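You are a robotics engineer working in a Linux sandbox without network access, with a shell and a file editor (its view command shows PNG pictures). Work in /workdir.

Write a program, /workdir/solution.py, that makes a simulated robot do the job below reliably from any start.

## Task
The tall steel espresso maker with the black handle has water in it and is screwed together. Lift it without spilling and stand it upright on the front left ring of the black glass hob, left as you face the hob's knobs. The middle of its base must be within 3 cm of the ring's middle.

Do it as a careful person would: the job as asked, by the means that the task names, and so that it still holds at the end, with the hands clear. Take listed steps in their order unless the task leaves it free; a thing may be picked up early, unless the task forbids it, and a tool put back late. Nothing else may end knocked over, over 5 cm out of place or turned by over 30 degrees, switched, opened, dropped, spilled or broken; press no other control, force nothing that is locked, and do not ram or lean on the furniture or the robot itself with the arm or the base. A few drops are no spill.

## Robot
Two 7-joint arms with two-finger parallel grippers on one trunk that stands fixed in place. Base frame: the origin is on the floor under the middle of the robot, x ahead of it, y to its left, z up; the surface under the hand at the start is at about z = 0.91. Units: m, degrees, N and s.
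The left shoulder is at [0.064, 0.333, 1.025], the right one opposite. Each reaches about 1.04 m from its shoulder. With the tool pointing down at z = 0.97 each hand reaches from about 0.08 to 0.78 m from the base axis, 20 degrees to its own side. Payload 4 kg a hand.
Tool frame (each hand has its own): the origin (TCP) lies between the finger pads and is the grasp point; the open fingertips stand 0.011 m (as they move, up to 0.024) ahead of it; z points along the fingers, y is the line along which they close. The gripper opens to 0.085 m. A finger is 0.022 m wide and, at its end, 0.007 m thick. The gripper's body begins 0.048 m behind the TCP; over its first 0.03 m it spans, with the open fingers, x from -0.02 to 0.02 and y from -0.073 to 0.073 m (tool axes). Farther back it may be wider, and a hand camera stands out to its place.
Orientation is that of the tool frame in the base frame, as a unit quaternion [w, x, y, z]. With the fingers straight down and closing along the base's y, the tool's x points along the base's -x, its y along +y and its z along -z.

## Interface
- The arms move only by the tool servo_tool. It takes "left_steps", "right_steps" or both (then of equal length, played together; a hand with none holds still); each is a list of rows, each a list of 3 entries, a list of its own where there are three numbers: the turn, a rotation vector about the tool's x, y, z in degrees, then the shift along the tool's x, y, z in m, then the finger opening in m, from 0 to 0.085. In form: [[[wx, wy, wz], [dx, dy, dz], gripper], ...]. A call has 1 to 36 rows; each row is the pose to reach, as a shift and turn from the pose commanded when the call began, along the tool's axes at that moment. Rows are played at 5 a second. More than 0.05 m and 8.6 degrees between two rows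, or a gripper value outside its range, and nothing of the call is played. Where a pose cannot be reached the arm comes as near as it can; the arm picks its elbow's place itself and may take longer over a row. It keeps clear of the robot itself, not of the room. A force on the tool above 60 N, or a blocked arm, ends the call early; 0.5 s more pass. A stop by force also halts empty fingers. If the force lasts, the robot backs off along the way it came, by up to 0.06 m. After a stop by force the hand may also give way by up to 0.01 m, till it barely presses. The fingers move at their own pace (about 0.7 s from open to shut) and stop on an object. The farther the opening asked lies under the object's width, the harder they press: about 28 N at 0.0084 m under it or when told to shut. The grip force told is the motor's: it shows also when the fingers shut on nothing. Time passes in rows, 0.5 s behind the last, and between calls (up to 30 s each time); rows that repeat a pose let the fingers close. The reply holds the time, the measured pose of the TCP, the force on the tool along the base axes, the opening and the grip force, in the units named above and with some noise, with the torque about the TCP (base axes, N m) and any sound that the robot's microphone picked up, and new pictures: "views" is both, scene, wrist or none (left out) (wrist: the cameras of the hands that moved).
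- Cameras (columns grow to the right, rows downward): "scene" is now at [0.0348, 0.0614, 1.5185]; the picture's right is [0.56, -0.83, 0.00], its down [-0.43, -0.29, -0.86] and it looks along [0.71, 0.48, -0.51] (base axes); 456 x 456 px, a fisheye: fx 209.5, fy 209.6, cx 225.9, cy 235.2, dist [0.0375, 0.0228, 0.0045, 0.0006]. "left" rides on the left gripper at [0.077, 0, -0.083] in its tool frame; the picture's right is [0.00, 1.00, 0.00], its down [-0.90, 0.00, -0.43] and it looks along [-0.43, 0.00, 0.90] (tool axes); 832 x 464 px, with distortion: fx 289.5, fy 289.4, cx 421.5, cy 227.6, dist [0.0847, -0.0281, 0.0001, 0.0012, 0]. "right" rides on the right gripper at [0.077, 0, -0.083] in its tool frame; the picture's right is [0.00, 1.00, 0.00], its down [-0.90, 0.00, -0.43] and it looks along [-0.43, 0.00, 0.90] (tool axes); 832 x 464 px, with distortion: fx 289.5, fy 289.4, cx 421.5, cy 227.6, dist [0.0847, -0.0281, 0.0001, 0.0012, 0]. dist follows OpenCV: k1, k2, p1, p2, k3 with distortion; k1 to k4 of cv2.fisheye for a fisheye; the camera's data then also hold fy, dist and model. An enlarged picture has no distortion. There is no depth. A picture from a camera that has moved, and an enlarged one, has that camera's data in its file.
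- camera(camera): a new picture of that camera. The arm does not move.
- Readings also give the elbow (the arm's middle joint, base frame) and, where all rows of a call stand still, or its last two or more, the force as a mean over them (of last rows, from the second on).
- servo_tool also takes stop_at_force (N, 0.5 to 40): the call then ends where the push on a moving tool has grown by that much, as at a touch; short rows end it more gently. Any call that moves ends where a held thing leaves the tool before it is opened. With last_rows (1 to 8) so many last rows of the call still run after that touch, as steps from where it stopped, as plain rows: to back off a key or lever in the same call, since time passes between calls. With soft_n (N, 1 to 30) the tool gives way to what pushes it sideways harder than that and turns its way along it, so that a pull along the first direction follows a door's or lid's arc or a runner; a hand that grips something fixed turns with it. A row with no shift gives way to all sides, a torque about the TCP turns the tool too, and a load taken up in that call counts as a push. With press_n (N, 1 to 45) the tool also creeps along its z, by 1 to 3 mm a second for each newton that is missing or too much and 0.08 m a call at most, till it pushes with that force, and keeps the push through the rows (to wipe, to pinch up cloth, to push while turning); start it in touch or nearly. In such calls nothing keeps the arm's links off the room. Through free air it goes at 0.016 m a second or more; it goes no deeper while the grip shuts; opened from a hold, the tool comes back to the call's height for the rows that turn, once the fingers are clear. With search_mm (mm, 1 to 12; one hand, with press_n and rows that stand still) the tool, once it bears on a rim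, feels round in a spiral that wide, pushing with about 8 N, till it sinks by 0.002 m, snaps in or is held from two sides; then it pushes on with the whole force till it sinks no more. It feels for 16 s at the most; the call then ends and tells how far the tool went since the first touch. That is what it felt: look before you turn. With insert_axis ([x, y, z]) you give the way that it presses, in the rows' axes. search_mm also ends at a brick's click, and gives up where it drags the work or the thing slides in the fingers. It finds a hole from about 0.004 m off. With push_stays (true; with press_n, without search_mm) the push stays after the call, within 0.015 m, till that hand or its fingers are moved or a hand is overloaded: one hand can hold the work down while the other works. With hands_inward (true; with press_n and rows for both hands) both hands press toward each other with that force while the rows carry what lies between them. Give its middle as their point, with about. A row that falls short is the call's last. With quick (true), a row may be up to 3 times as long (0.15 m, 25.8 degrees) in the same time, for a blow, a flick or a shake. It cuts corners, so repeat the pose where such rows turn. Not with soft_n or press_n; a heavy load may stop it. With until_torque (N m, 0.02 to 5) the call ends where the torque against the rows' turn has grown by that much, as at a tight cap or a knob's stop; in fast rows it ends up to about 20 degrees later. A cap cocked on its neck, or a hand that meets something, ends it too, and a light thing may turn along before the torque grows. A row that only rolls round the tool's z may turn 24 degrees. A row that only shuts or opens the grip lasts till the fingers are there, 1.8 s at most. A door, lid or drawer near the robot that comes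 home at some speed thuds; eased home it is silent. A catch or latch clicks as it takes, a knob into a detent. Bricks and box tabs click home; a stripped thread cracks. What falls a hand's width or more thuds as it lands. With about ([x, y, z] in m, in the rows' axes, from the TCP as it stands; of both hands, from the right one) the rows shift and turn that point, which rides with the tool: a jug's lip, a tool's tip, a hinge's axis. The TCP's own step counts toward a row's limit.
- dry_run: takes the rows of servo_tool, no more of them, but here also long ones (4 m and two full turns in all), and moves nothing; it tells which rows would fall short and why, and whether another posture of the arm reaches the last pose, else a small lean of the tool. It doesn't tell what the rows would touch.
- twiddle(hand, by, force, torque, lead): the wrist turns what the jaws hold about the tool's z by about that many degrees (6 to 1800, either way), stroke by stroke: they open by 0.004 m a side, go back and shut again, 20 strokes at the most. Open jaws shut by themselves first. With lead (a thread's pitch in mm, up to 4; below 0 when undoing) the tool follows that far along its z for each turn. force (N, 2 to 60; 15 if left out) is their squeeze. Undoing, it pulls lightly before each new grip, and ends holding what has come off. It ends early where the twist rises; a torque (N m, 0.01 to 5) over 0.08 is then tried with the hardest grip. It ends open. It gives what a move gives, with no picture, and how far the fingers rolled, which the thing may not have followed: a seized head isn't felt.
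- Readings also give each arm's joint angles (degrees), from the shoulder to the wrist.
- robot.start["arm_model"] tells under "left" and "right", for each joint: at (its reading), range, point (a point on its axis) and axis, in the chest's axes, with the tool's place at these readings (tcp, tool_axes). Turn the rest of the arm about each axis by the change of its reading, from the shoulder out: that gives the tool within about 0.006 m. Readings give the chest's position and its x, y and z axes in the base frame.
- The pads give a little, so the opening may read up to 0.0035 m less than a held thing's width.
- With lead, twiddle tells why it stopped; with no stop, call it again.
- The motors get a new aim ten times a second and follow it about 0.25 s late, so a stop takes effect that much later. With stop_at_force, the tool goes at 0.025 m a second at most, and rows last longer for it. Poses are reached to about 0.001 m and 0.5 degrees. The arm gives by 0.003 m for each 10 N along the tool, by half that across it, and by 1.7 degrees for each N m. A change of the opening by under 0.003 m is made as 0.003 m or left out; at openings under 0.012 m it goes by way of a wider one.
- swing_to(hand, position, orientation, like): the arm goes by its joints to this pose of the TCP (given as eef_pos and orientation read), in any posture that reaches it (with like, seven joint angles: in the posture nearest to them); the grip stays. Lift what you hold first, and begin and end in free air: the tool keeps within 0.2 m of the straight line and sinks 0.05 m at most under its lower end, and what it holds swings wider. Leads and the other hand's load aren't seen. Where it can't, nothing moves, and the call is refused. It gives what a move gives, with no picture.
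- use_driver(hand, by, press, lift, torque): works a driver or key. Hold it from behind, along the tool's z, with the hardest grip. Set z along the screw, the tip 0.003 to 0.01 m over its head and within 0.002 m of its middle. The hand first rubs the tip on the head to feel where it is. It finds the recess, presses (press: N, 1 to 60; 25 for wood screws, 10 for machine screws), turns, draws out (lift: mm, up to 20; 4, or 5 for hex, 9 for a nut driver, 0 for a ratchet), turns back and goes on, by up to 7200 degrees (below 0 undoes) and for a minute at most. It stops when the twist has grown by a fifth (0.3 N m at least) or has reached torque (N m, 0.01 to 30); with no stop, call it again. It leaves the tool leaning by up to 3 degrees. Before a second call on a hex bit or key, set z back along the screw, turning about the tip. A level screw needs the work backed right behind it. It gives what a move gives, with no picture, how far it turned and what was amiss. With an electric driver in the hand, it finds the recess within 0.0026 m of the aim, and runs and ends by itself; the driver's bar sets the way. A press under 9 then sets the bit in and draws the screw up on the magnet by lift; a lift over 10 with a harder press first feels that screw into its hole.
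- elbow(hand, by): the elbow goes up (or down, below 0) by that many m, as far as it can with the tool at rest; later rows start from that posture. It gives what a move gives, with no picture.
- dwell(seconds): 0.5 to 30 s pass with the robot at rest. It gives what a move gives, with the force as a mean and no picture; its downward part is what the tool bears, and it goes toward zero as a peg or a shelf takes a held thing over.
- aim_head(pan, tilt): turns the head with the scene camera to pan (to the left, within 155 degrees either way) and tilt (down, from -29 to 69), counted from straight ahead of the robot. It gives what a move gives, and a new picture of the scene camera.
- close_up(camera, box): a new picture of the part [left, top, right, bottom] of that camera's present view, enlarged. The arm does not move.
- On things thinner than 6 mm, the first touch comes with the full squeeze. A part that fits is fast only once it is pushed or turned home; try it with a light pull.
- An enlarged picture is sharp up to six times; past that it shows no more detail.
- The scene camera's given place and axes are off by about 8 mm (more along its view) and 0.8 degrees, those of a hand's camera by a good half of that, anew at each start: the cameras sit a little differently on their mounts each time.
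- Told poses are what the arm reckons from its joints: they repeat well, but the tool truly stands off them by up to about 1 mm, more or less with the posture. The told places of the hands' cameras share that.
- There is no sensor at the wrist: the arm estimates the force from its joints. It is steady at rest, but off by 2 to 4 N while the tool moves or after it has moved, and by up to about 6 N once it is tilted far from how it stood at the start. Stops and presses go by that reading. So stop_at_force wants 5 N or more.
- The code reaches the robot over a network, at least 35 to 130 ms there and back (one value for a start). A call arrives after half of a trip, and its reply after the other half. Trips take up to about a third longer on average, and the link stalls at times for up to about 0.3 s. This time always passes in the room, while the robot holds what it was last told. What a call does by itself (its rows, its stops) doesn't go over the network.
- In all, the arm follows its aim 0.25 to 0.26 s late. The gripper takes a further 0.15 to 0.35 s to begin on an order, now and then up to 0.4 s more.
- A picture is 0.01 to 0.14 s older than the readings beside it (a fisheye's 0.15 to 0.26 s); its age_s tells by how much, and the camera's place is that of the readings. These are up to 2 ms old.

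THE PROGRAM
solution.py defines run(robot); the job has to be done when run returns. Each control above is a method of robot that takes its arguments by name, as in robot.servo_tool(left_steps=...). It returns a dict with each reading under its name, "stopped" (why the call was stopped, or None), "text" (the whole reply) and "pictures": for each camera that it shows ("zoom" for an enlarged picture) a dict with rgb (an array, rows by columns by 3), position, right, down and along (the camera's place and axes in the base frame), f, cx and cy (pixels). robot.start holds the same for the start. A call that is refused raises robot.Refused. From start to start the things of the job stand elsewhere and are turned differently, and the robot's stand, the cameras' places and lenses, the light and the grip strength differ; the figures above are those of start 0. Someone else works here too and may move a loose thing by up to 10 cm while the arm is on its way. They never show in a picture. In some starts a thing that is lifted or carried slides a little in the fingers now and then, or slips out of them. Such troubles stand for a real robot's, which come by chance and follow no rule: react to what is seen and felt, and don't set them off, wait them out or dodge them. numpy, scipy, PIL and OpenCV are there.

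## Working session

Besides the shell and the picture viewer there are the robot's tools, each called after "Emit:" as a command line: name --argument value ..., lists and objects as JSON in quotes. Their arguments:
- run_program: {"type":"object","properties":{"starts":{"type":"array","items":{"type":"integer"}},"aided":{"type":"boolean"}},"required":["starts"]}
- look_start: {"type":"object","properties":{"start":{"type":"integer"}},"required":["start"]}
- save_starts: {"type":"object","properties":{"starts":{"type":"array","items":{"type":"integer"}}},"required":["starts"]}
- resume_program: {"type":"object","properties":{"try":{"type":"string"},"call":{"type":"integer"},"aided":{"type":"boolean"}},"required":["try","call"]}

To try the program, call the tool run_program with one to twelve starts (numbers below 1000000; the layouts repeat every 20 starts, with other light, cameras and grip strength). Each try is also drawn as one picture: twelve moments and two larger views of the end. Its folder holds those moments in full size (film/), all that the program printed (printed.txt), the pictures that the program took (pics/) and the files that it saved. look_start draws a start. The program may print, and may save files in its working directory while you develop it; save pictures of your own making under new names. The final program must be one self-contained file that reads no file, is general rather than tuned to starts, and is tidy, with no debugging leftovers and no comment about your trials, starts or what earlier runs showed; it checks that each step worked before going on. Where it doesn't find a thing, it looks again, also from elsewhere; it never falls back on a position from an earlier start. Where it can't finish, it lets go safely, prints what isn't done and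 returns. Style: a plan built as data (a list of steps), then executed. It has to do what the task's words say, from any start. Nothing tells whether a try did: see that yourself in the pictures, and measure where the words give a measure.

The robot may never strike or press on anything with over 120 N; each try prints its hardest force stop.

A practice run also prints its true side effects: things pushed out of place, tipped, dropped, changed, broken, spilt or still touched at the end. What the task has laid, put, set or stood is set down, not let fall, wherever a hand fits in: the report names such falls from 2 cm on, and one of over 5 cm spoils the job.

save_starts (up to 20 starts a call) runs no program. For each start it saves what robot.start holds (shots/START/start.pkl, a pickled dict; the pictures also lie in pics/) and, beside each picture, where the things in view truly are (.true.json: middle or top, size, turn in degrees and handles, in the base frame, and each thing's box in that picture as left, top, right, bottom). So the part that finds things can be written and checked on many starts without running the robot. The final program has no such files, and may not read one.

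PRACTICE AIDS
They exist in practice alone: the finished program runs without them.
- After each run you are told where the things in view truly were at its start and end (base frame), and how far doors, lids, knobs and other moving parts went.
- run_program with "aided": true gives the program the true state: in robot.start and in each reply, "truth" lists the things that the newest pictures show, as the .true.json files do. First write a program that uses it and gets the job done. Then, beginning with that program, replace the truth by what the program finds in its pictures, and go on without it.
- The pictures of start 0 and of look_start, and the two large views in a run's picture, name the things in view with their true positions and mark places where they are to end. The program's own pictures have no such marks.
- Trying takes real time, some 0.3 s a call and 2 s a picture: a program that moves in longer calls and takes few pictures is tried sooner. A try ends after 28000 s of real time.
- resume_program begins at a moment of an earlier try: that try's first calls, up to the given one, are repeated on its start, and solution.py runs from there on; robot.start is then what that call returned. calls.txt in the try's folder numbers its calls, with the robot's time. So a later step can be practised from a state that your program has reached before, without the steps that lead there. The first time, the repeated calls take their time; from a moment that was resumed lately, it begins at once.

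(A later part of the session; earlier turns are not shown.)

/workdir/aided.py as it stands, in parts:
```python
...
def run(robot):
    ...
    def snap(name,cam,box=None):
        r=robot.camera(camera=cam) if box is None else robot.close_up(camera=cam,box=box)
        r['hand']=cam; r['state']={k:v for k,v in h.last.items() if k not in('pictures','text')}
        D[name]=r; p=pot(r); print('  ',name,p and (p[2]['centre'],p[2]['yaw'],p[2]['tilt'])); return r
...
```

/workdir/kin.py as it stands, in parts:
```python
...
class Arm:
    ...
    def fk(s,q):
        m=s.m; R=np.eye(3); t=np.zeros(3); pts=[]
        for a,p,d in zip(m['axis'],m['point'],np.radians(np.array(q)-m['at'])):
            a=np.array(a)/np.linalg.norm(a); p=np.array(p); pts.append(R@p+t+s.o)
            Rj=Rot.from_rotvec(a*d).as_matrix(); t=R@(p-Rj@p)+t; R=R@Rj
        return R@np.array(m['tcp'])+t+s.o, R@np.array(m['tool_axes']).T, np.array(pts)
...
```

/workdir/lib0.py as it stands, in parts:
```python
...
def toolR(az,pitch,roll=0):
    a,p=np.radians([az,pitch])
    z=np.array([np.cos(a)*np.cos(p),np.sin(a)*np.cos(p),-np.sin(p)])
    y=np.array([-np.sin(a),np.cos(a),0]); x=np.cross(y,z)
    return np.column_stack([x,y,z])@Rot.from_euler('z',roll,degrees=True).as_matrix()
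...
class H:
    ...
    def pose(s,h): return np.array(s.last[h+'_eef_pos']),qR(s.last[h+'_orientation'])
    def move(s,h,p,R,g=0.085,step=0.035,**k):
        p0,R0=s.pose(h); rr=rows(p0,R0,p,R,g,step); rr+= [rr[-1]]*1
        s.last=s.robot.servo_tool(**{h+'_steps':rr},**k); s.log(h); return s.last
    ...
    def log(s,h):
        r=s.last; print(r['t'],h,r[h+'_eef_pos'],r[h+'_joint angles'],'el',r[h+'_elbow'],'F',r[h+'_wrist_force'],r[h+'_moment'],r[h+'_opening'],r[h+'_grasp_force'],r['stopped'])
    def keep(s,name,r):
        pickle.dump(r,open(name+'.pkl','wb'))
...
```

```bash
cd /workdir; cat > k2.py <<'E'
from kin import *
np.set_printoptions(precision=3,suppress=True,linewidth=200)
d=pickle.load(open('shots/0/start.pkl','rb'))
def torque(A,q,pot=0.9):
    p,R,pts=A.fk(q); s,e,w=pts[1],pts[3],pts[5]
    M=[(2.33,s+0.51*(e-s)),(1.61,e+0.5*(w-e)),(2.2,w+0.48*(p-w)),(pot,p)]
    mom=sum(np.cross(x-s,[0,0,-9.81*m]) for m,x in M)
    # joint2 axis
    a=np.cross([0,0,1],pts[2]-pts[1]); 
    q2=np.array(q,float); q2[1]+=0.1; p2,R2,_=A.fk(q2); a=Rot.from_matrix(R2@R.T).as_rotvec(); a/=np.linalg.norm(a)
    return mom@a
def solve(A,p,R,sw,q0):
    def f(q):
        a,B,pts=A.fk(q); s,e,w=pts[1],pts[3],pts[5]
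        n=(w-s)/np.linalg.norm(w-s); side=np.cross([0,0,1],n); side/=np.linalg.norm(side); up=np.cross(n,side)
        return np.r_[(a-p)*10,Rot.from_matrix(B.T@R).as_rotvec()*3,np.arctan2((e-s)@side,(e-s)@up)-np.radians(sw)]
    r=least_squares(f,q0); return r.x,np.abs(r.fun).max()
if __name__=='__main__':
  L=Arm(d,'left'); Rr=Arm(d,'right')
  for q in ([7.0,59.0,-6.6,64.7,56.4,-32.9,-41.2],[6.6,57.5,-7.0,66.8,56.8,-32.6,-41.3],[6.4,55.4,-6.9,69.4,55.3,-33.5,-39.5],[6.2,50.4,-0.7,80.0,50.7,-42.9,-36.2]): print(torque(L,q))
  for c in [(0.911,0.026),(0.911,-0.07),(0.911,-0.221),(0.861,-0.306),(0.98,-0.05)]:
    print(c)
    for h,A in (('left',L),('right',Rr)):
        for az in (-45,-30,-15):
            for sw in (-60,-30,0,30,60):
                R=toolR(az,8,180); p=np.array([*c,1.03])
                if np.linalg.norm(p-0.31*R[:,2]-A.fk([0]*7)[2][1])>0.728: continue
                q,e=solve(A,p,R,sw,[10,50,0,70,0,-40,0])
                print('  ',h,az,sw,np.round(q),'%.3f'%e,'tau %.1f'%torque(A,q),A.fk(q)[2][3])
E
python3 k2.py
```

```text
35.77374738582506
35.318953442533704
34.764214011524935
32.864239350773026
(0.911, 0.026)
   left -45 -60 [ 31.  73.  65.  60.  31. -67. -81.] 0.000 tau 36.1 [0.41  0.128 1.143]
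   left -45 -30 [ 22.  64.  35.  60.  48. -56. -66.] 0.000 tau 36.6 [0.414 0.194 1.207]
   left -45 0 [  8.  61.   1.  59.  65. -42. -53.] 0.000 tau 36.4 [0.424 0.282 1.23 ]
   left -45 30 [ -5.  65. -32.  58.  83. -26. -45.] 0.000 tau 35.1 [0.438 0.369 1.205]
   left -45 60 [-13.  75. -63.  58. 117.  -9. -54.] 0.000 tau 33.9 [0.452 0.431 1.141]
   left -30 -60 [ 42.  71.  67.  71.  25. -51. -78.] 0.000 tau 34.1 [0.363 0.069 1.157]
   left -30 -30 [ 31.  60.  36.  71.  31. -42. -54.] 0.000 tau 35.2 [0.376 0.145 1.232]
   left -30 0 [ 15.  56.   1.  70.  31. -32. -26.] 0.000 tau 35.7 [0.4   0.245 1.258]
   left -30 30 [ -1.  61. -34.  69.  20. -23.  13.] 0.000 tau 34.5 [0.427 0.343 1.23 ]
   left -30 60 [-11.  73. -64.  68.  -6. -21.  65.] 0.000 tau 33.3 [0.452 0.413 1.155]
   left -15 -60 [ 50.  71.  67.  73.  17. -30. -74.] 0.000 tau 32.8 [0.322 0.029 1.159]
   left -15 -30 [ 39.  59.  36.  72.   2. -27. -33.] 0.000 tau 34.4 [0.345 0.104 1.235]
   left -15 0 [ 23.  56.   1.  71. -14. -29.  10.] 0.000 tau 35.5 [0.383 0.202 1.262]
   left -15 30 [  6.  61. -34.  70. -21. -36.  45.] 0.000 tau 35.0 [0.424 0.297 1.233]
   left -15 60 [ -4.  72. -64.  70. -20. -43.  74.] 0.000 tau 34.0 [0.458 0.365 1.157]
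   right -15 -60 [ 27.  80. -60.  31. -37. -68.  86.] 0.000 tau 39.0 [ 0.432 -0.149  1.102]
   right -15 -30 [ 32.  75. -29.  32. -63. -61.  80.] 0.000 tau 38.8 [ 0.408 -0.123  1.138]
   right -15 0 [ 39.  72.   2.  32. -91. -52.  78.] 0.000 tau 38.3 [ 0.377 -0.084  1.152]
   right -15 30 [  46.   74.   33.   33. -122.  -43.   81.] 0.000 tau 37.5 [ 0.346 -0.044  1.14 ]
   right -15 60 [  51.   78.   63.   34. -158.  -36.   93.] 0.000 tau 36.7 [ 0.325 -0.013  1.103]
(0.911, -0.07)
   left -45 -60 [ 37.  74.  65.  54.  31. -55. -83.] 0.000 tau 37.4 [0.39  0.093 1.133]
   left -45 -30 [ 29.  66.  34.  53.  46. -46. -68.] 0.000 tau 37.9 [0.403 0.151 1.191]
   left -45 0 [ 17.  64.   1.  52.  62. -33. -54.] 0.000 tau 37.8 [0.423 0.227 1.211]
   left -45 30 [  5.  68. -31.  51.  77. -19. -42.] 0.000 tau 36.9 [0.447 0.302 1.189]
   left -45 60 [ -2.  76. -62.  51. 101.  -5. -40.] 0.000 tau 35.9 [0.466 0.356 1.131]
   left -30 -60 [ 47.  73.  66.  62.  25. -38. -81.] 0.000 tau 35.7 [0.342 0.042 1.145]
   left -30 -30 [ 37.  63.  35.  61.  26. -31. -53.] 0.000 tau 36.8 [0.364 0.106 1.211]
   left -30 0 [ 23.  60.   1.  61.  19. -24. -17.] 0.000 tau 37.3 [0.397 0.19  1.234]
   left -30 30 [ 10.  65. -32.  60.   2. -21.  28.] 0.000 tau 36.6 [0.434 0.273 1.209]
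   left -30 60 [  1.  74. -63.  59. -16. -23.  73.] 0.000 tau 35.7 [0.464 0.331 1.143]
   left -15 -60 [ 53.  73.  65.  60.  15. -15. -75.] 0.000 tau 35.0 [0.308 0.011 1.142]
   left -15 -30 [ 44.  64.  35.  60. -21. -17. -12.] 0.000 tau 36.4 [0.337 0.07  1.207]
   left -15 0 [ 30.  61.   1.  59. -36. -25.  30.] 0.000 tau 37.4 [0.38  0.148 1.229]
   left -15 30 [ 17.  65. -32.  58. -34. -35.  57.] 0.000 tau 37.3 [0.425 0.223 1.205]
   left -15 60 [  9.  75. -63.  57. -26. -44.  79.] 0.000 tau 36.7 [0.461 0.275 1.14 ]
   right -30 -60 [ 27.  82. -59.  24. -39. -77.  88.] 0.000 tau 38.5 [ 0.435 -0.149  1.09 ]
   right -30 -30 [ 30.  77. -28.  24. -68. -71.  83.] 0.000 tau 38.3 [ 0.417 -0.128  1.119]
   right -30 0 [ 36.  75.   3.  25. -97. -64.  82.] 0.000 tau 37.8 [ 0.394 -0.097  1.13 ]
   right -30 30 [  41.   76.   33.   26. -127.  -57.   85.] 0.000 tau 37.2 [ 0.372 -0.064  1.121]
   right -30 60 [  46.   80.   63.   26. -159.  -52.   93.] 0.000 tau 36.6 [ 0.356 -0.039  1.092]
   right -15 -60 [ 12.  75. -62.  54. -33. -73.  79.] 0.000 tau 36.6 [ 0.459 -0.257  1.136]
   right -15 -30 [ 20.  66. -32.  55. -54. -62.  67.] 0.000 tau 36.7 [ 0.424 -0.208  1.197]
   right -15 0 [ 32.  62.   1.  56. -75. -47.  59.] 0.000 tau 36.2 [ 0.379 -0.138  1.22 ]
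   right -15 30 [  45.   65.   35.   57. -100.  -31.   58.] 0.000 tau 34.7 [ 0.336 -0.065  1.199]
   right -15 60 [  54.   74.   65.   57. -144.  -18.   79.] 0.000 tau 33.1 [ 0.308 -0.009  1.138]
(0.911, -0.221)
   left -45 -60 [ 38.  80.  63.  26.  40. -30. -99.] 0.000 tau 41.0 [0.392 0.08  1.092]
   left -45 -30 [ 34.  76.  33.  26.  59. -25. -88.] 0.000 tau 41.1 [0.404 0.107 1.12 ]
   left -45 0 [ 28.  76.   3.  25.  82. -18. -81.] 0.000 tau 41.1 [0.422 0.142 1.13 ]
   left -45 30 [ 23.  78. -28.  24. 115. -11. -85.] 0.000 tau 40.8 [0.44  0.175 1.118]
   left -45 60 [ 20.  82. -59.  23.   4.   7.  55.] 0.000 tau 40.6 [0.455 0.199 1.09 ]
   left -30 -60 [  47.   79.   63.   32.   48.  -12. -108.] 0.000 tau 40.2 [0.349 0.034 1.101]
   left -30 -30 [ 42.  74.  33.  32.  30.  -6. -61.] 0.000 tau 40.6 [0.368 0.065 1.136]
   left -30 0 [ 35.  73.   2.  31. -33.  -7.  30.] 0.000 tau 40.8 [0.394 0.106 1.148]
   left -30 30 [ 28.  75. -29.  30. -45. -13.  72.] 0.000 tau 40.8 [0.422 0.144 1.134]
   left -30 60 [ 24.  81. -60.  29. -39. -19.  95.] 0.000 tau 40.6 [0.443 0.171 1.099]
   right -45 -60 [ 18.  81. -59.  26. -39. -85.  86.] 0.000 tau 37.7 [ 0.458 -0.21   1.094]
   right -45 -30 [ 22.  77. -29.  27. -68. -78.  81.] 0.000 tau 37.5 [ 0.442 -0.184  1.126]
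   right -45 0 [ 28.  74.   3.  28. -97. -70.  80.] 0.000 tau 37.0 [ 0.422 -0.147  1.138]
   right -45 30 [  34.   75.   33.   28. -127.  -63.   83.] 0.000 tau 36.2 [ 0.402 -0.108  1.128]
   right -45 60 [  39.   79.   63.   29. -159.  -58.   91.] 0.000 tau 35.5 [ 0.389 -0.078  1.096]
   right -30 -60 [  3.  75. -63.  57. -35. -82.  78.] 0.000 tau 35.8 [ 0.465 -0.316  1.14 ]
   right -30 -30 [ 11.  65. -32.  58. -57. -70.  66.] 0.000 tau 35.8 [ 0.434 -0.26   1.204]
   right -30 0 [ 25.  61.   1.  59. -79. -54.  59.] 0.000 tau 35.2 [ 0.397 -0.182  1.228]
   right -30 30 [  38.   64.   35.   60. -105.  -38.   60.] 0.000 tau 33.4 [ 0.362 -0.1    1.206]
   right -30 60 [  47.   73.   65.   60. -146.  -24.   79.] 0.000 tau 31.7 [ 0.34  -0.038  1.142]
   right -15 -60 [ -8.  72. -65.  73. -28. -70.  74.] 0.000 tau 33.6 [ 0.453 -0.396  1.162]
   right -15 -30 [  2.  60. -34.  74. -43. -58.  56.] 0.000 tau 34.2 [ 0.421 -0.324  1.241]
   right -15 0 [ 19.  54.   1.  75. -53. -43.  38.] 0.000 tau 34.0 [ 0.384 -0.223  1.271]
   right -15 30 [ 37.  58.  37.  76. -58. -25.  18.] 0.000 tau 32.0 [ 0.351 -0.118  1.243]
   right -15 60 [ 48.  70.  67.  76. -29.  -9. -34.] 0.000 tau 29.9 [ 0.332 -0.04   1.164]
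(0.861, -0.306)
   left -45 -60 [  45.   80.   63.   25.   45.  -22. -105.] 0.000 tau 41.2 [0.358 0.04  1.09 ]
   left -45 -30 [ 41.  77.  33.  24.  61. -17. -92.] 0.000 tau 41.3 [0.373 0.063 1.116]
   left -45 0 [ 36.  76.   3.  23.  81. -10. -82.] 0.000 tau 41.3 [0.394 0.094 1.124]
   left -45 30 [ 31.  78. -28.  22. 119.  -3. -91.] 0.000 tau 41.2 [0.415 0.122 1.114]
   left -45 60 [  28.   82.  -59.   22. -101.   -5.  159.] 0.000 tau 41.1 [0.431 0.142 1.088]
   left -30 -60 [  51.   81.   63.   23.  126.   -7. -188.] 0.000 tau 40.9 [0.327 0.011 1.087]
   left -30 -30 [  47.   78.   33.   22. -140.   -5.  106.] 0.000 tau 41.2 [0.344 0.031 1.112]
   left -30 0 [ 42.  77.   3.  22. -91. -11.  87.] 0.000 tau 41.4 [0.366 0.057 1.12 ]
   left -30 30 [ 38.  79. -28.  21. -66. -17.  91.] 0.000 tau 41.4 [0.389 0.081 1.11 ]
   left -30 60 [ 35.  82. -59.  20. -45. -23. 101.] 0.000 tau 41.4 [0.406 0.098 1.085]
   right -45 -60 [  0.  74. -63.  60. -38. -96.  75.] 0.000 tau 34.5 [ 0.464 -0.337  1.144]
   right -45 -30 [  9.  64. -32.  61. -62. -83.  64.] 0.000 tau 34.4 [ 0.434 -0.277  1.211]
   right -45 0 [ 23.  60.   1.  62. -86. -66.  59.] 0.000 tau 33.5 [ 0.397 -0.194  1.237]
   right -45 30 [  37.   63.   35.   63. -112.  -49.   62.] 0.000 tau 31.5 [ 0.363 -0.107  1.213]
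   right -45 60 [  47.   72.   66.   63. -149.  -35.   80.] 0.000 tau 29.7 [ 0.342 -0.042  1.146]
   right -30 -60 [-11.  71. -65.  79. -32. -87.  71.] 0.000 tau 32.2 [ 0.447 -0.413  1.169]
   right -30 -30 [  0.  58. -35.  79. -51. -72.  55.] 0.000 tau 32.5 [ 0.414 -0.336  1.253]
   right -30 0 [ 19.  52.   1.  80. -66. -54.  42.] 0.000 tau 31.9 [ 0.375 -0.228  1.284]
   right -30 30 [ 38.  56.  38.  81. -79. -33.  33.] 0.000 tau 29.4 [ 0.341 -0.117  1.255]
   right -30 60 [ 50.  69.  68.  82. -99. -11.  32.] 0.000 tau 27.1 [ 0.321 -0.034  1.17 ]
   right -15 -60 [-22.  69. -67.  90. -25. -73.  70.] 0.000 tau 30.0 [ 0.419 -0.483  1.182]
   right -15 -30 [-10.  54. -37.  91. -34. -61.  47.] 0.000 tau 30.8 [ 0.392 -0.394  1.275]
   right -15 0 [ 12.  47.   1.  92. -37. -46.  23.] 0.000 tau 31.0 [ 0.363 -0.27   1.31 ]
   right -15 30 [ 35.  53.  40.  93. -29. -32.  -9.] 0.000 tau 28.5 [ 0.341 -0.144  1.277]
   right -15 60 [ 48.  67.  70.  93.  -1. -25. -60.] 0.000 tau 26.3 [ 0.33  -0.049  1.184]
(0.98, -0.05)
   left -45 -60 [ 22.  81.  63.  22.  39. -43. -97.] 0.000 tau 40.9 [0.449 0.182 1.086]
   left -45 -30 [ 18.  78.  34.  22.  62. -38. -90.] 0.000 tau 40.8 [0.454 0.207 1.11 ]
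   left -45 0 [ 14.  77.   3.  21.  89. -32. -88.] 0.000 tau 40.7 [0.46  0.239 1.117]
   left -45 30 [  9.  79. -28.  20. 122. -26. -91.] 0.000 tau 40.4 [0.468 0.27  1.108]
   left -45 60 [   6.   83.  -59.   19.  162.  -23. -102.] 0.000 tau 40.2 [0.475 0.292 1.084]
   left -30 -60 [ 35.  77.  64.  40.  34. -31. -91.] 0.000 tau 39.4 [0.403 0.102 1.114]
   left -30 -30 [ 28.  71.  33.  40.  43. -23. -71.] 0.000 tau 39.9 [0.414 0.146 1.157]
   left -30 0 [ 20.  69.   2.  39.  48. -15. -47.] 0.000 tau 40.0 [0.433 0.203 1.172]
   left -30 30 [ 11.  72. -30.  38.  32.  -8.  -2.] 0.000 tau 39.7 [0.454 0.259 1.155]
   left -30 60 [  6.  79. -61.  37. -30.  -8.  89.] 0.000 tau 39.2 [0.471 0.298 1.111]
   left -15 -60 [  41.   77.   64.   40.   40.   -9. -100.] 0.000 tau 38.8 [0.374 0.064 1.114]
   left -15 -30 [ 35.  71.  33.  40. -21.  -7. -11.] 0.000 tau 39.5 [0.391 0.106 1.157]
   left -15 0 [ 26.  69.   2.  39. -46. -14.  42.] 0.000 tau 40.0 [0.416 0.161 1.172]
   left -15 30 [ 18.  72. -30.  38. -43. -22.  68.] 0.000 tau 40.0 [0.443 0.214 1.155]
   left -15 60 [ 12.  79. -61.  38. -32. -29.  88.] 0.000 tau 39.7 [0.464 0.251 1.112]
   right -15 -60 [ 23.  82. -59.  21. -39. -55.  91.] 0.000 tau 40.2 [ 0.448 -0.178  1.086]
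   right -15 -30 [ 26.  78. -28.  22. -67. -50.  87.] 0.000 tau 40.0 [ 0.434 -0.157  1.112]
   right -15 0 [ 30.  77.   3.  22. -95. -44.  85.] 0.000 tau 39.7 [ 0.416 -0.128  1.122]
   right -15 30 [  35.   77.   33.   23. -127.  -37.   89.] 0.000 tau 39.2 [ 0.399 -0.097  1.114]
   right -15 60 [  39.   81.   63.   24. -163.  -34.   99.] 0.000 tau 38.7 [ 0.387 -0.072  1.088]
```

```bash
cd /workdir; cat > show.py <<'E'
import sys,pickle,cv2,numpy as np
# show.py out cols scale run:name ...
out,cols,sc=sys.argv[1],int(sys.argv[2]),float(sys.argv[3]); ims=[]; cache={}
for a in sys.argv[4:]:
    r,ns=a.split(':')
    D=cache.setdefault(r,pickle.load(open(f'runs/{r}/data.pkl','rb')))
    for n in ns.split(','):
        if n not in D: continue
        i=list(D[n]['pictures'].values())[0]['rgb'][...,::-1].copy()
        i=cv2.resize(i,None,fx=sc,fy=sc,interpolation=cv2.INTER_AREA)
        cv2.putText(i,r+' '+n,(3,12),0,0.45,(0,255,255),1); ims.append(i)
h=max(i.shape[0] for i in ims); w=max(i.shape[1] for i in ims)
G=np.zeros(((len(ims)+cols-1)//cols*h,cols*w,3),np.uint8)
for k,i in enumerate(ims): G[k//cols*h:k//cols*h+i.shape[0],k%cols*w:k%cols*w+i.shape[1]]=i
cv2.imwrite(out,G)
E
python3 show.py /tmp/a.png 3 0.75 004_start17:hob,ring,look0,mid0,near0,nearzoom,at,lift,back,check,end 004_start9:hob
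```

```text
(no output)
```

View /tmp/a.png

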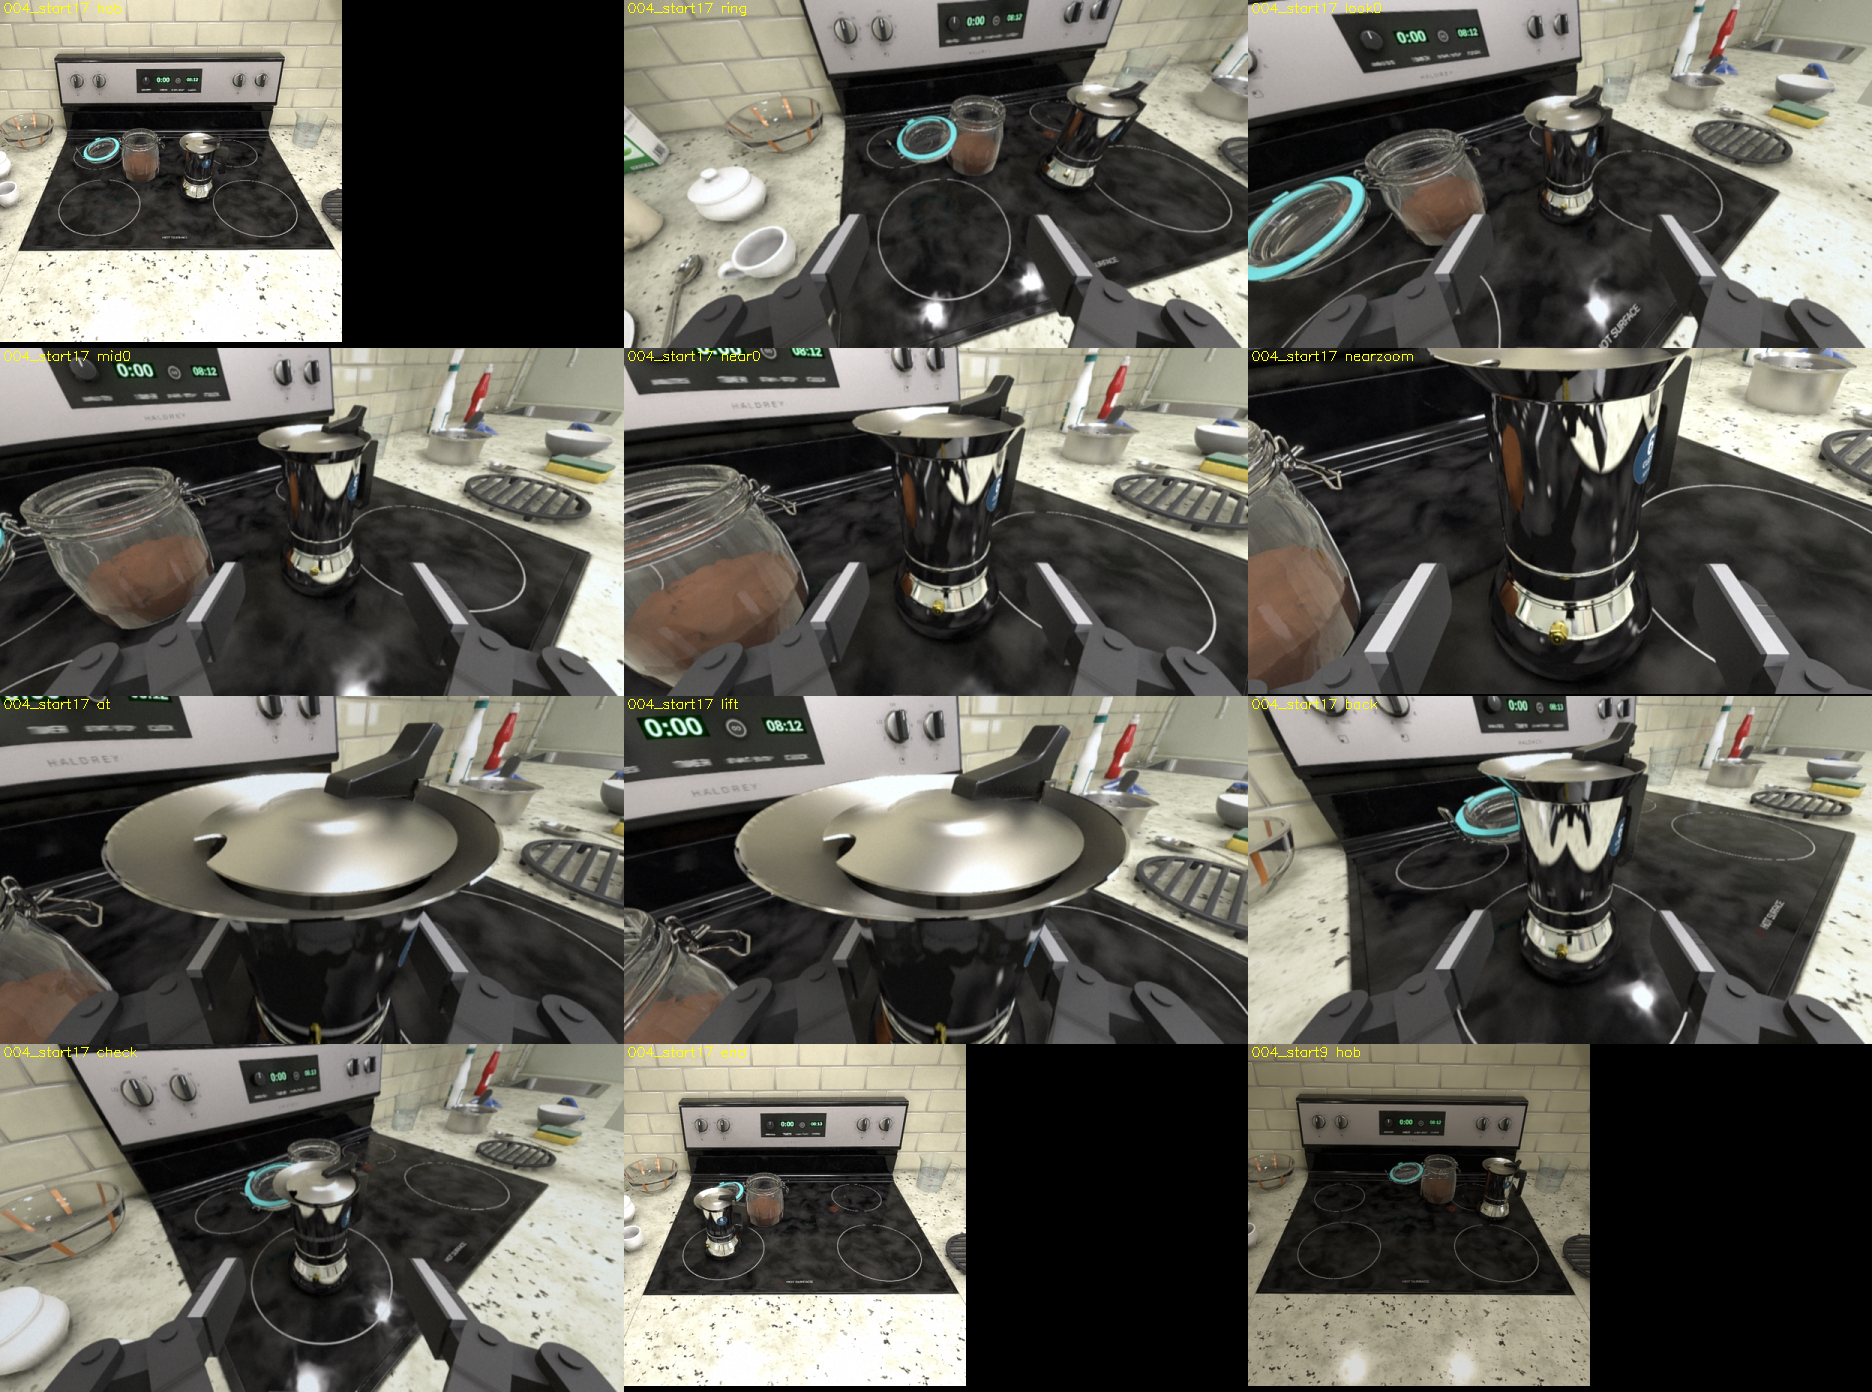

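```bash
cd /workdir; cat > plan.py <<'E'
UP=np.array([0,0,1.])
SH={'left':np.array([0.064,0.333,1.025]),'right':np.array([0.064,-0.333,1.025])}
def u(az): return np.array([np.cos(np.radians(az)),np.sin(np.radians(az)),0])
def unit(v): return v/np.linalg.norm(v)
def posture(hand,tcp,az,sw):
    z=toolR(az,8)[:,2]; s=SH[hand]; w=tcp-0.31*z; d=np.linalg.norm(w-s)
    if not 0.26<d<0.725: return None
    n=(w-s)/d; side=unit(np.cross(UP,n)); a=(d*d+0.421**2-0.314**2)/(2*d)
    out=np.cos(np.radians(sw))*np.cross(n,side)+np.sin(np.radians(sw))*side
    e=s+a*n+np.sqrt(0.421**2-a*a)*out
    f=unit(w-e); hinge=np.cross(out,n); back=np.cross(f,hinge)
    mass=2.33*0.51*(e-s)+1.61*((e+w)/2-s)+2.2*(w+0.48*(tcp-w)-s)+0.9*(tcp-s)
    return dict(e=e,w=w,d=d,load=9.81*mass@unit((e-s)*[1,1,0]),bend=np.degrees(np.arccos(f@z)),twist=np.degrees(np.arctan2(z@hinge,z@back)))
def strain(P):
    if P is None: return 1e3
    return 0.6*max(0,28-P['bend'])+2*max(0,P['bend']-85)+0.3*max(0,abs(P['twist'])-90)+300*max(0,1.17-P['e'][2])+300*max(0,P['d']-0.69)
def choose(c,yaw):
    O=[]
    for hand in SH:
        for th in range(40,91,5):
            for sw in range(-60,61,10):
                az=yaw+th; P=posture(hand,c+1.03*UP,az,sw)
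                if P is None: continue
                Q=posture(hand,c-0.2*u(az)+1.16*UP,az,sw); M=posture(hand,c-0.1*u(az)+1.03*UP,az,sw)
                cost=max(strain(P),strain(Q),strain(M))+8*max(0,P['load']-33.3)+0.15*abs(th-57)+0.08*abs(sw)+(1 if hand=='right' else 0)
                O.append((cost,hand,az,sw,P,Q))
    return min(O,key=lambda o:o[0]) if O else None
def fk(m,q):
    R=np.eye(3); t=np.zeros(3); pts=[]
    for a,p,d in zip(m['axis'],np.array(m['point']),np.radians(np.array(q)-m['at'])):
        pts.append(R@p+t); Rj=Rot.from_rotvec(unit(np.array(a))*d).as_matrix(); t=R@(p-Rj@p)+t; R=R@Rj
    return R@np.array(m['tcp'])+t,R@np.array(m['tool_axes']).T,pts[3]
def ik(start,hand,tcp,az,sw):
    from scipy.optimize import least_squares
    m=start['arm_model'][hand]; o=np.array(start['chest position']); R=toolR(az,8,180); P=posture(hand,tcp,az,sw)
    def f(q):
        p,B,e=fk(m,q); return np.r_[10*(p+o-tcp),3*Rot.from_matrix(B.T@R).as_rotvec(),0.5*(e+o-P['e'])]
    r=least_squares(f,[0,30,0,100,0,-30,0],bounds=([-170,-120,-170,2,-170,-115,-170],[170,120,170,145,170,0,170]))
    return r.x,np.abs(r.fun).max()
E
cat lib0.py plan.py > /tmp/t.py; cat >> /tmp/t.py <<'E'
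import json,time
np.set_printoptions(precision=3,suppress=True,linewidth=200)
for i in range(20):
    d=pickle.load(open(f'shots/{i}/start.pkl','rb'))
    t=[t for c in ['scene','left','right'] for t in json.load(open(f'shots/{i}/pics/000_{c}.true.json'))['things'] if 'boiler' in t['name']][0]
    c=np.array([*t['centre'][:2],0]); t0=time.time(); o=choose(c,-94)
    cost,hand,az,sw,P,Q=o
    q,e=ik(d,hand,c+1.03*UP,az,sw); q2,e2=ik(d,hand,c-0.2*u(az)+1.16*UP,az,sw)
    print(i,c[:2],'%.1f'%cost,hand,az,sw,'load %.1f bend %.0f twist %.0f'%(P['load'],P['bend'],P['twist']),P['e'],np.round(q),np.round(q2),'%.3f %.3f %.1fs'%(e,e2,time.time()-t0))
for hand,s in (('left',1),('right',-1)):
    print(ik(d,hand,np.array([0.58,0.44*s,1.2]),0,0),posture(hand,np.array([0.58,0.44*s,1.2]),0,0))
E
python3 /tmp/t.py
```

```text
0 [0.911 0.026] 6.4 left -24 50 load 33.4 bend 30 twist 11 [0.449 0.379 1.189] [ -6.  68. -54.  70. -10. -29.  57.] [-31.  47. -75. 107. -25. -39.  65.] 0.002 0.002 0.3s
1 [ 0.872 -0.171] 3.7 right -19 0 load 33.0 bend 52 twist -65 [ 0.367 -0.18   1.274] [ 27.  54.   1.  76. -65. -50.  44.] [ 45.  30.   1.  96. -81. -63.  53.] 0.001 0.000 0.2s
2 [0.861 0.019] 1.1 left -39 10 load 33.3 bend 36 twist -43 [0.4   0.3   1.277] [  6.  54. -11.  77.  45. -36. -25.] [-16.  26. -20. 107.  58. -42. -34.] 0.001 0.001 0.2s
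3 [ 0.911 -0.207] 5.3 right -19 20 load 33.1 bend 35 twist -72 [ 0.362 -0.136  1.248] [ 34.  58.  25.  71. -73. -34.  38.] [ 61.  34.  36.  96. -85. -41.  49.] 0.001 0.000 0.2s
4 [ 0.861 -0.23 ] 2.1 right -34 0 load 33.1 bend 62 twist -79 [ 0.378 -0.174  1.255] [ 27.  57.   2.  68. -80. -60.  54.] [ 46.  39.   1.  80. -93. -76.  63.] 0.001 0.000 0.2s
5 [ 0.911 -0.221] 5.3 right -19 20 load 32.9 bend 34 twist -69 [ 0.363 -0.142  1.251] [ 33.  57.  25.  72. -69. -33.  36.] [ 60.  33.  37.  98. -82. -40.  47.] 0.001 0.000 0.2s
6 [0.861 0.022] 1.1 left -39 10 load 33.2 bend 36 twist -44 [0.4   0.302 1.277] [  6.  54. -11.  77.  45. -36. -25.] [-16.  26. -20. 107.  59. -42. -35.] 0.001 0.001 0.2s
7 [ 0.778 -0.171] 2.7 left -39 -30 load 33.3 bend 40 twist -18 [0.283 0.054 1.252] [ 52.  57.  38.  80.  19. -40. -45.] [ 74.  30.  63. 115.  35. -49. -50.] 0.000 0.000 0.2s
8 [ 0.911 -0.113] 9.3 right -9 30 load 33.2 bend 25 twist -68 [ 0.336 -0.086  1.23 ] [ 42.  60.  36.  69. -67. -24.  27.] [ 73.  37.  52.  99. -77. -28.  38.] 0.000 0.000 0.2s
9 [ 0.861 -0.306] 1.4 right -34 0 load 32.2 bend 58 twist -71 [ 0.381 -0.217  1.276] [ 20.  54.   1.  76. -72. -56.  47.] [ 40.  33.   1.  91. -88. -71.  57.] 0.001 0.000 0.2s
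10 [ 0.861 -0.216] 2.2 right -29 0 load 32.7 bend 58 twist -74 [ 0.372 -0.178  1.267] [ 27.  55.   1.  73. -75. -57.  50.] [ 46.  35.   1.  87. -89. -72.  59.] 0.001 0.000 0.2s
11 [ 0.849 -0.121] 3.0 right -24 0 load 33.3 bend 59 twist -77 [ 0.357 -0.138  1.256] [ 34.  57.   1.  69. -77. -58.  53.] [ 53.  37.   1.  83. -91. -73.  61.] 0.001 0.000 0.2s
12 [ 0.911 -0.07 ] 14.5 right -9 40 load 33.5 bend 20 twist -88 [ 0.321 -0.047  1.197] [ 48.  65.  46.  64. -88. -19.  40.] [ 79.  44.  61.  93. -95. -22.  49.] 0.000 0.000 0.2s
13 [ 0.861 -0.209] 2.2 right -29 0 load 32.8 bend 59 twist -75 [ 0.371 -0.174  1.265] [ 27.  55.   1.  72. -75. -57.  51.] [ 46.  35.   1.  86. -89. -72.  59.] 0.001 0.000 0.2s
14 [ 0.861 -0.265] 1.5 right -34 0 load 32.6 bend 60 twist -76 [ 0.38  -0.193  1.266] [ 24.  55.   1.  72. -76. -59.  51.] [ 43.  36.   1.  85. -90. -74.  60.] 0.001 0.000 0.2s
15 [0.861 0.005] 1.8 left -34 10 load 33.4 bend 34 twist -28 [0.394 0.279 1.281] [ 10.  53. -11.  79.  29. -34. -13.] [-10.  23. -22. 111.  39. -37. -20.] 0.001 0.001 0.1s
16 [ 0.861 -0.273] 1.4 right -34 0 load 32.5 bend 59 twist -75 [ 0.38  -0.198  1.268] [ 23.  55.   1.  73. -75. -58.  50.] [ 42.  35.   1.  86. -90. -73.  59.] 0.001 0.000 0.2s
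17 [ 0.748 -0.121] 0.3 left -39 0 load 31.7 bend 42 twist -13 [0.331 0.176 1.31 ] [ 30.  48.   1.  91.  14. -41. -11.] [ 25.  15.   2. 122.  24. -41. -17.] 0.001 0.000 0.2s
18 [ 0.861 -0.007] 1.9 left -39 20 load 33.1 bend 30 twist -39 [0.411 0.32  1.263] [  3.  56. -23.  75.  41. -30. -13.] [-25.  29. -38. 106.  50. -32. -22.] 0.001 0.001 0.2s
19 [0.861 0.069] 0.3 left -39 0 load 33.0 bend 44 twist -48 [0.392 0.291 1.285] [  8.  52.   1.  79.  49. -45. -36.] [ -7.  24.   2. 106.  65. -54. -45.] 0.001 0.001 0.2s
(array([-28.079,   0.007,  -0.547, 130.037,  44.965, -40.37 , -33.118]), np.float64(0.0019774548099779077)) {'e': array([0.06 , 0.331, 1.446]), 'w': array([0.273, 0.44 , 1.243]), 'd': np.float64(0.32050541477854), 'load': np.float64(-14.14301355106567), 'bend': np.float64(40.28803996314895), 'twist': np.float64(-44.254302992096264)}
(array([-27.911,   0.003,  -0.383, 130.031,  44.973, -40.368, -33.131]), np.float64(0.0019870879988705403)) {'e': array([ 0.06 , -0.331,  1.446]), 'w': array([ 0.273, -0.44 ,  1.243]), 'd': np.float64(0.32050541477854), 'load': np.float64(-14.14301355106567), 'bend': np.float64(40.28803996314895), 'twist': np.float64(44.254302992096264)}
```

```bash
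cd /workdir; sed -i "s/r=s.last; print(r\['t'\]/r=s.last; print(r['t']/" lib0.py; cat > aided.py <<'E'
_f=open('log.txt','w')
def print(*a): _f.write(' '.join(str(x) for x in a)+'\n'); _f.flush()
def pot(r):
    t=[t for t in r['truth'] if t['name']=='espresso maker boiler']
    return (np.array([*t[0]['centre'][:2],0]),t[0]['yaw'],t[0]) if t else None
def run(robot):
    h=H(robot); D={}; Z=UP
    ring=np.array([*[t for t in robot.start['truth'] if t['name']=='front left ring'][0]['top'][:2],0])
    def snap(name,cam,box=None):
        r=robot.camera(camera=cam) if box is None else robot.close_up(camera=cam,box=box)
        r['hand']=cam; r['state']={k:v for k,v in h.last.items() if k not in('pictures','text')}
        D[name]=r; p=pot(r); print('  ',name,p and (p[2]['centre'],p[2]['yaw'],p[2]['tilt'])); return r
    def swing(hand,p,az,sw=0):
        q,e=ik(robot.start,hand,np.array(p),az,sw); print('like',np.round(q),round(e,3)); h.swing(hand,p,toolR(az,8,180),like=q.tolist())
    def rest(hand): swing(hand,[0.58,0.44*(1 if hand=='left' else -1),1.2],0)
    try:
        for hand,s in (('left',1),('right',-1)):
            p,R=h.pose(hand)
            h.move(hand,[p[0],p[1]+0.05*s,1.2],R); rest(hand)
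        r=robot.aim_head(pan=0,tilt=35); D['wide']=r
        r=snap('hob','scene',[135,165,335,315]); c,yaw,_=pot(r)
        _,hand,az,sw,P,_=choose(c,yaw); print('choice',hand,az,sw,P)
        a=np.degrees(np.arctan2(*(ring-SH[hand])[1::-1]))
        swing(hand,ring-0.15*u(a)+1.16*Z,a); snap('ring',hand)
        for att in range(3):
            swing(hand,c-0.2*u(az)+1.16*Z,az,sw); moved=False
            for name,d,z in [('look',0.2,1.16),('mid',0.14,1.04),('near',0.08,1.016)]:
                if name!='look': h.move(hand,c-d*u(az)+z*Z,toolR(az,8,180))
                r=snap(name+str(att),hand)
                c2,yaw2,_=pot(r)
                if np.linalg.norm(c2-c)>0.003:
                    print('MOVED',c,c2,yaw,yaw2); moved=True; break
            if not moved: break
            h.move(hand,c-0.22*u(az)+1.16*Z,toolR(az,8,180))
            c,yaw=c2,yaw2; old=hand
            _,hand,az,sw,P,_=choose(c,yaw); print('choice',hand,az,sw,P)
            if old!=hand: rest(old)
        R=toolR(az,8,180); G=c-0.004*u(az)+1.016*Z
        h.move(hand,G,R,step=0.012); snap('at',hand)
        h.last=robot.servo_tool(**{hand+'_steps':[[[0,0,0],[0,0,0],0.0]]*5}); h.log(hand); snap('grip',hand)
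        h.move(hand,G+0.03*Z,R,g=0.0,step=0.006); print('LIFT',round(h.pose(hand)[0][2]-1.016,3)); snap('lift',hand)
        az2=min([a for a in range(-40,60,5) if strain(posture(hand,ring+1.016*Z,a,0))==0],key=lambda a:abs(a-az))
        G2=ring-0.004*u(az2)+1.046*Z
        V=G+0.03*Z+0.08*unit((SH[hand]-G)*[1,1,0])
        n=int(np.ceil(np.linalg.norm(G2-V)/0.15))
        for k in range(n+1):
            a=az+(az2-az)*k/n
            r=h.move(hand,V+(G2-V)*k/n,toolR(a,8,180),g=0.0,step=0.016)
            if r['stopped'] or r[hand+'_opening']<0.06: print('TROUBLE',r['text']); snap('trouble',hand); snap('trouble2','scene',[135,165,335,315]); return
            top=posture(hand,h.pose(hand)[0],a,0)['e'][2]; dz=top-r[hand+'_elbow'][2]
            if dz>0.04: h.last=robot.elbow(hand=hand,by=dz); print('elbow',dz); h.log(hand)
        snap('over',hand); R=toolR(az2,8,180)
        h.move(hand,G2-0.034*Z,R,g=0.0,step=0.0015,stop_at_force=6); snap('set',hand)
        h.last=robot.servo_tool(**{hand+'_steps':[[[0,0,0],[0,0,0],0.085]]*3}); h.log(hand)
        p,_=h.pose(hand)
        h.move(hand,p-0.08*u(az2),R,step=0.015); snap('back',hand)
        h.move(hand,p-0.15*u(az2)+0.14*Z,R); snap('check',hand)
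        rest(hand)
        snap('end','scene',[135,165,335,315])
    finally:
        h.keep('data',D)
E
cat lib0.py plan.py aided.py > solution.py
```

```text
(no output)
```

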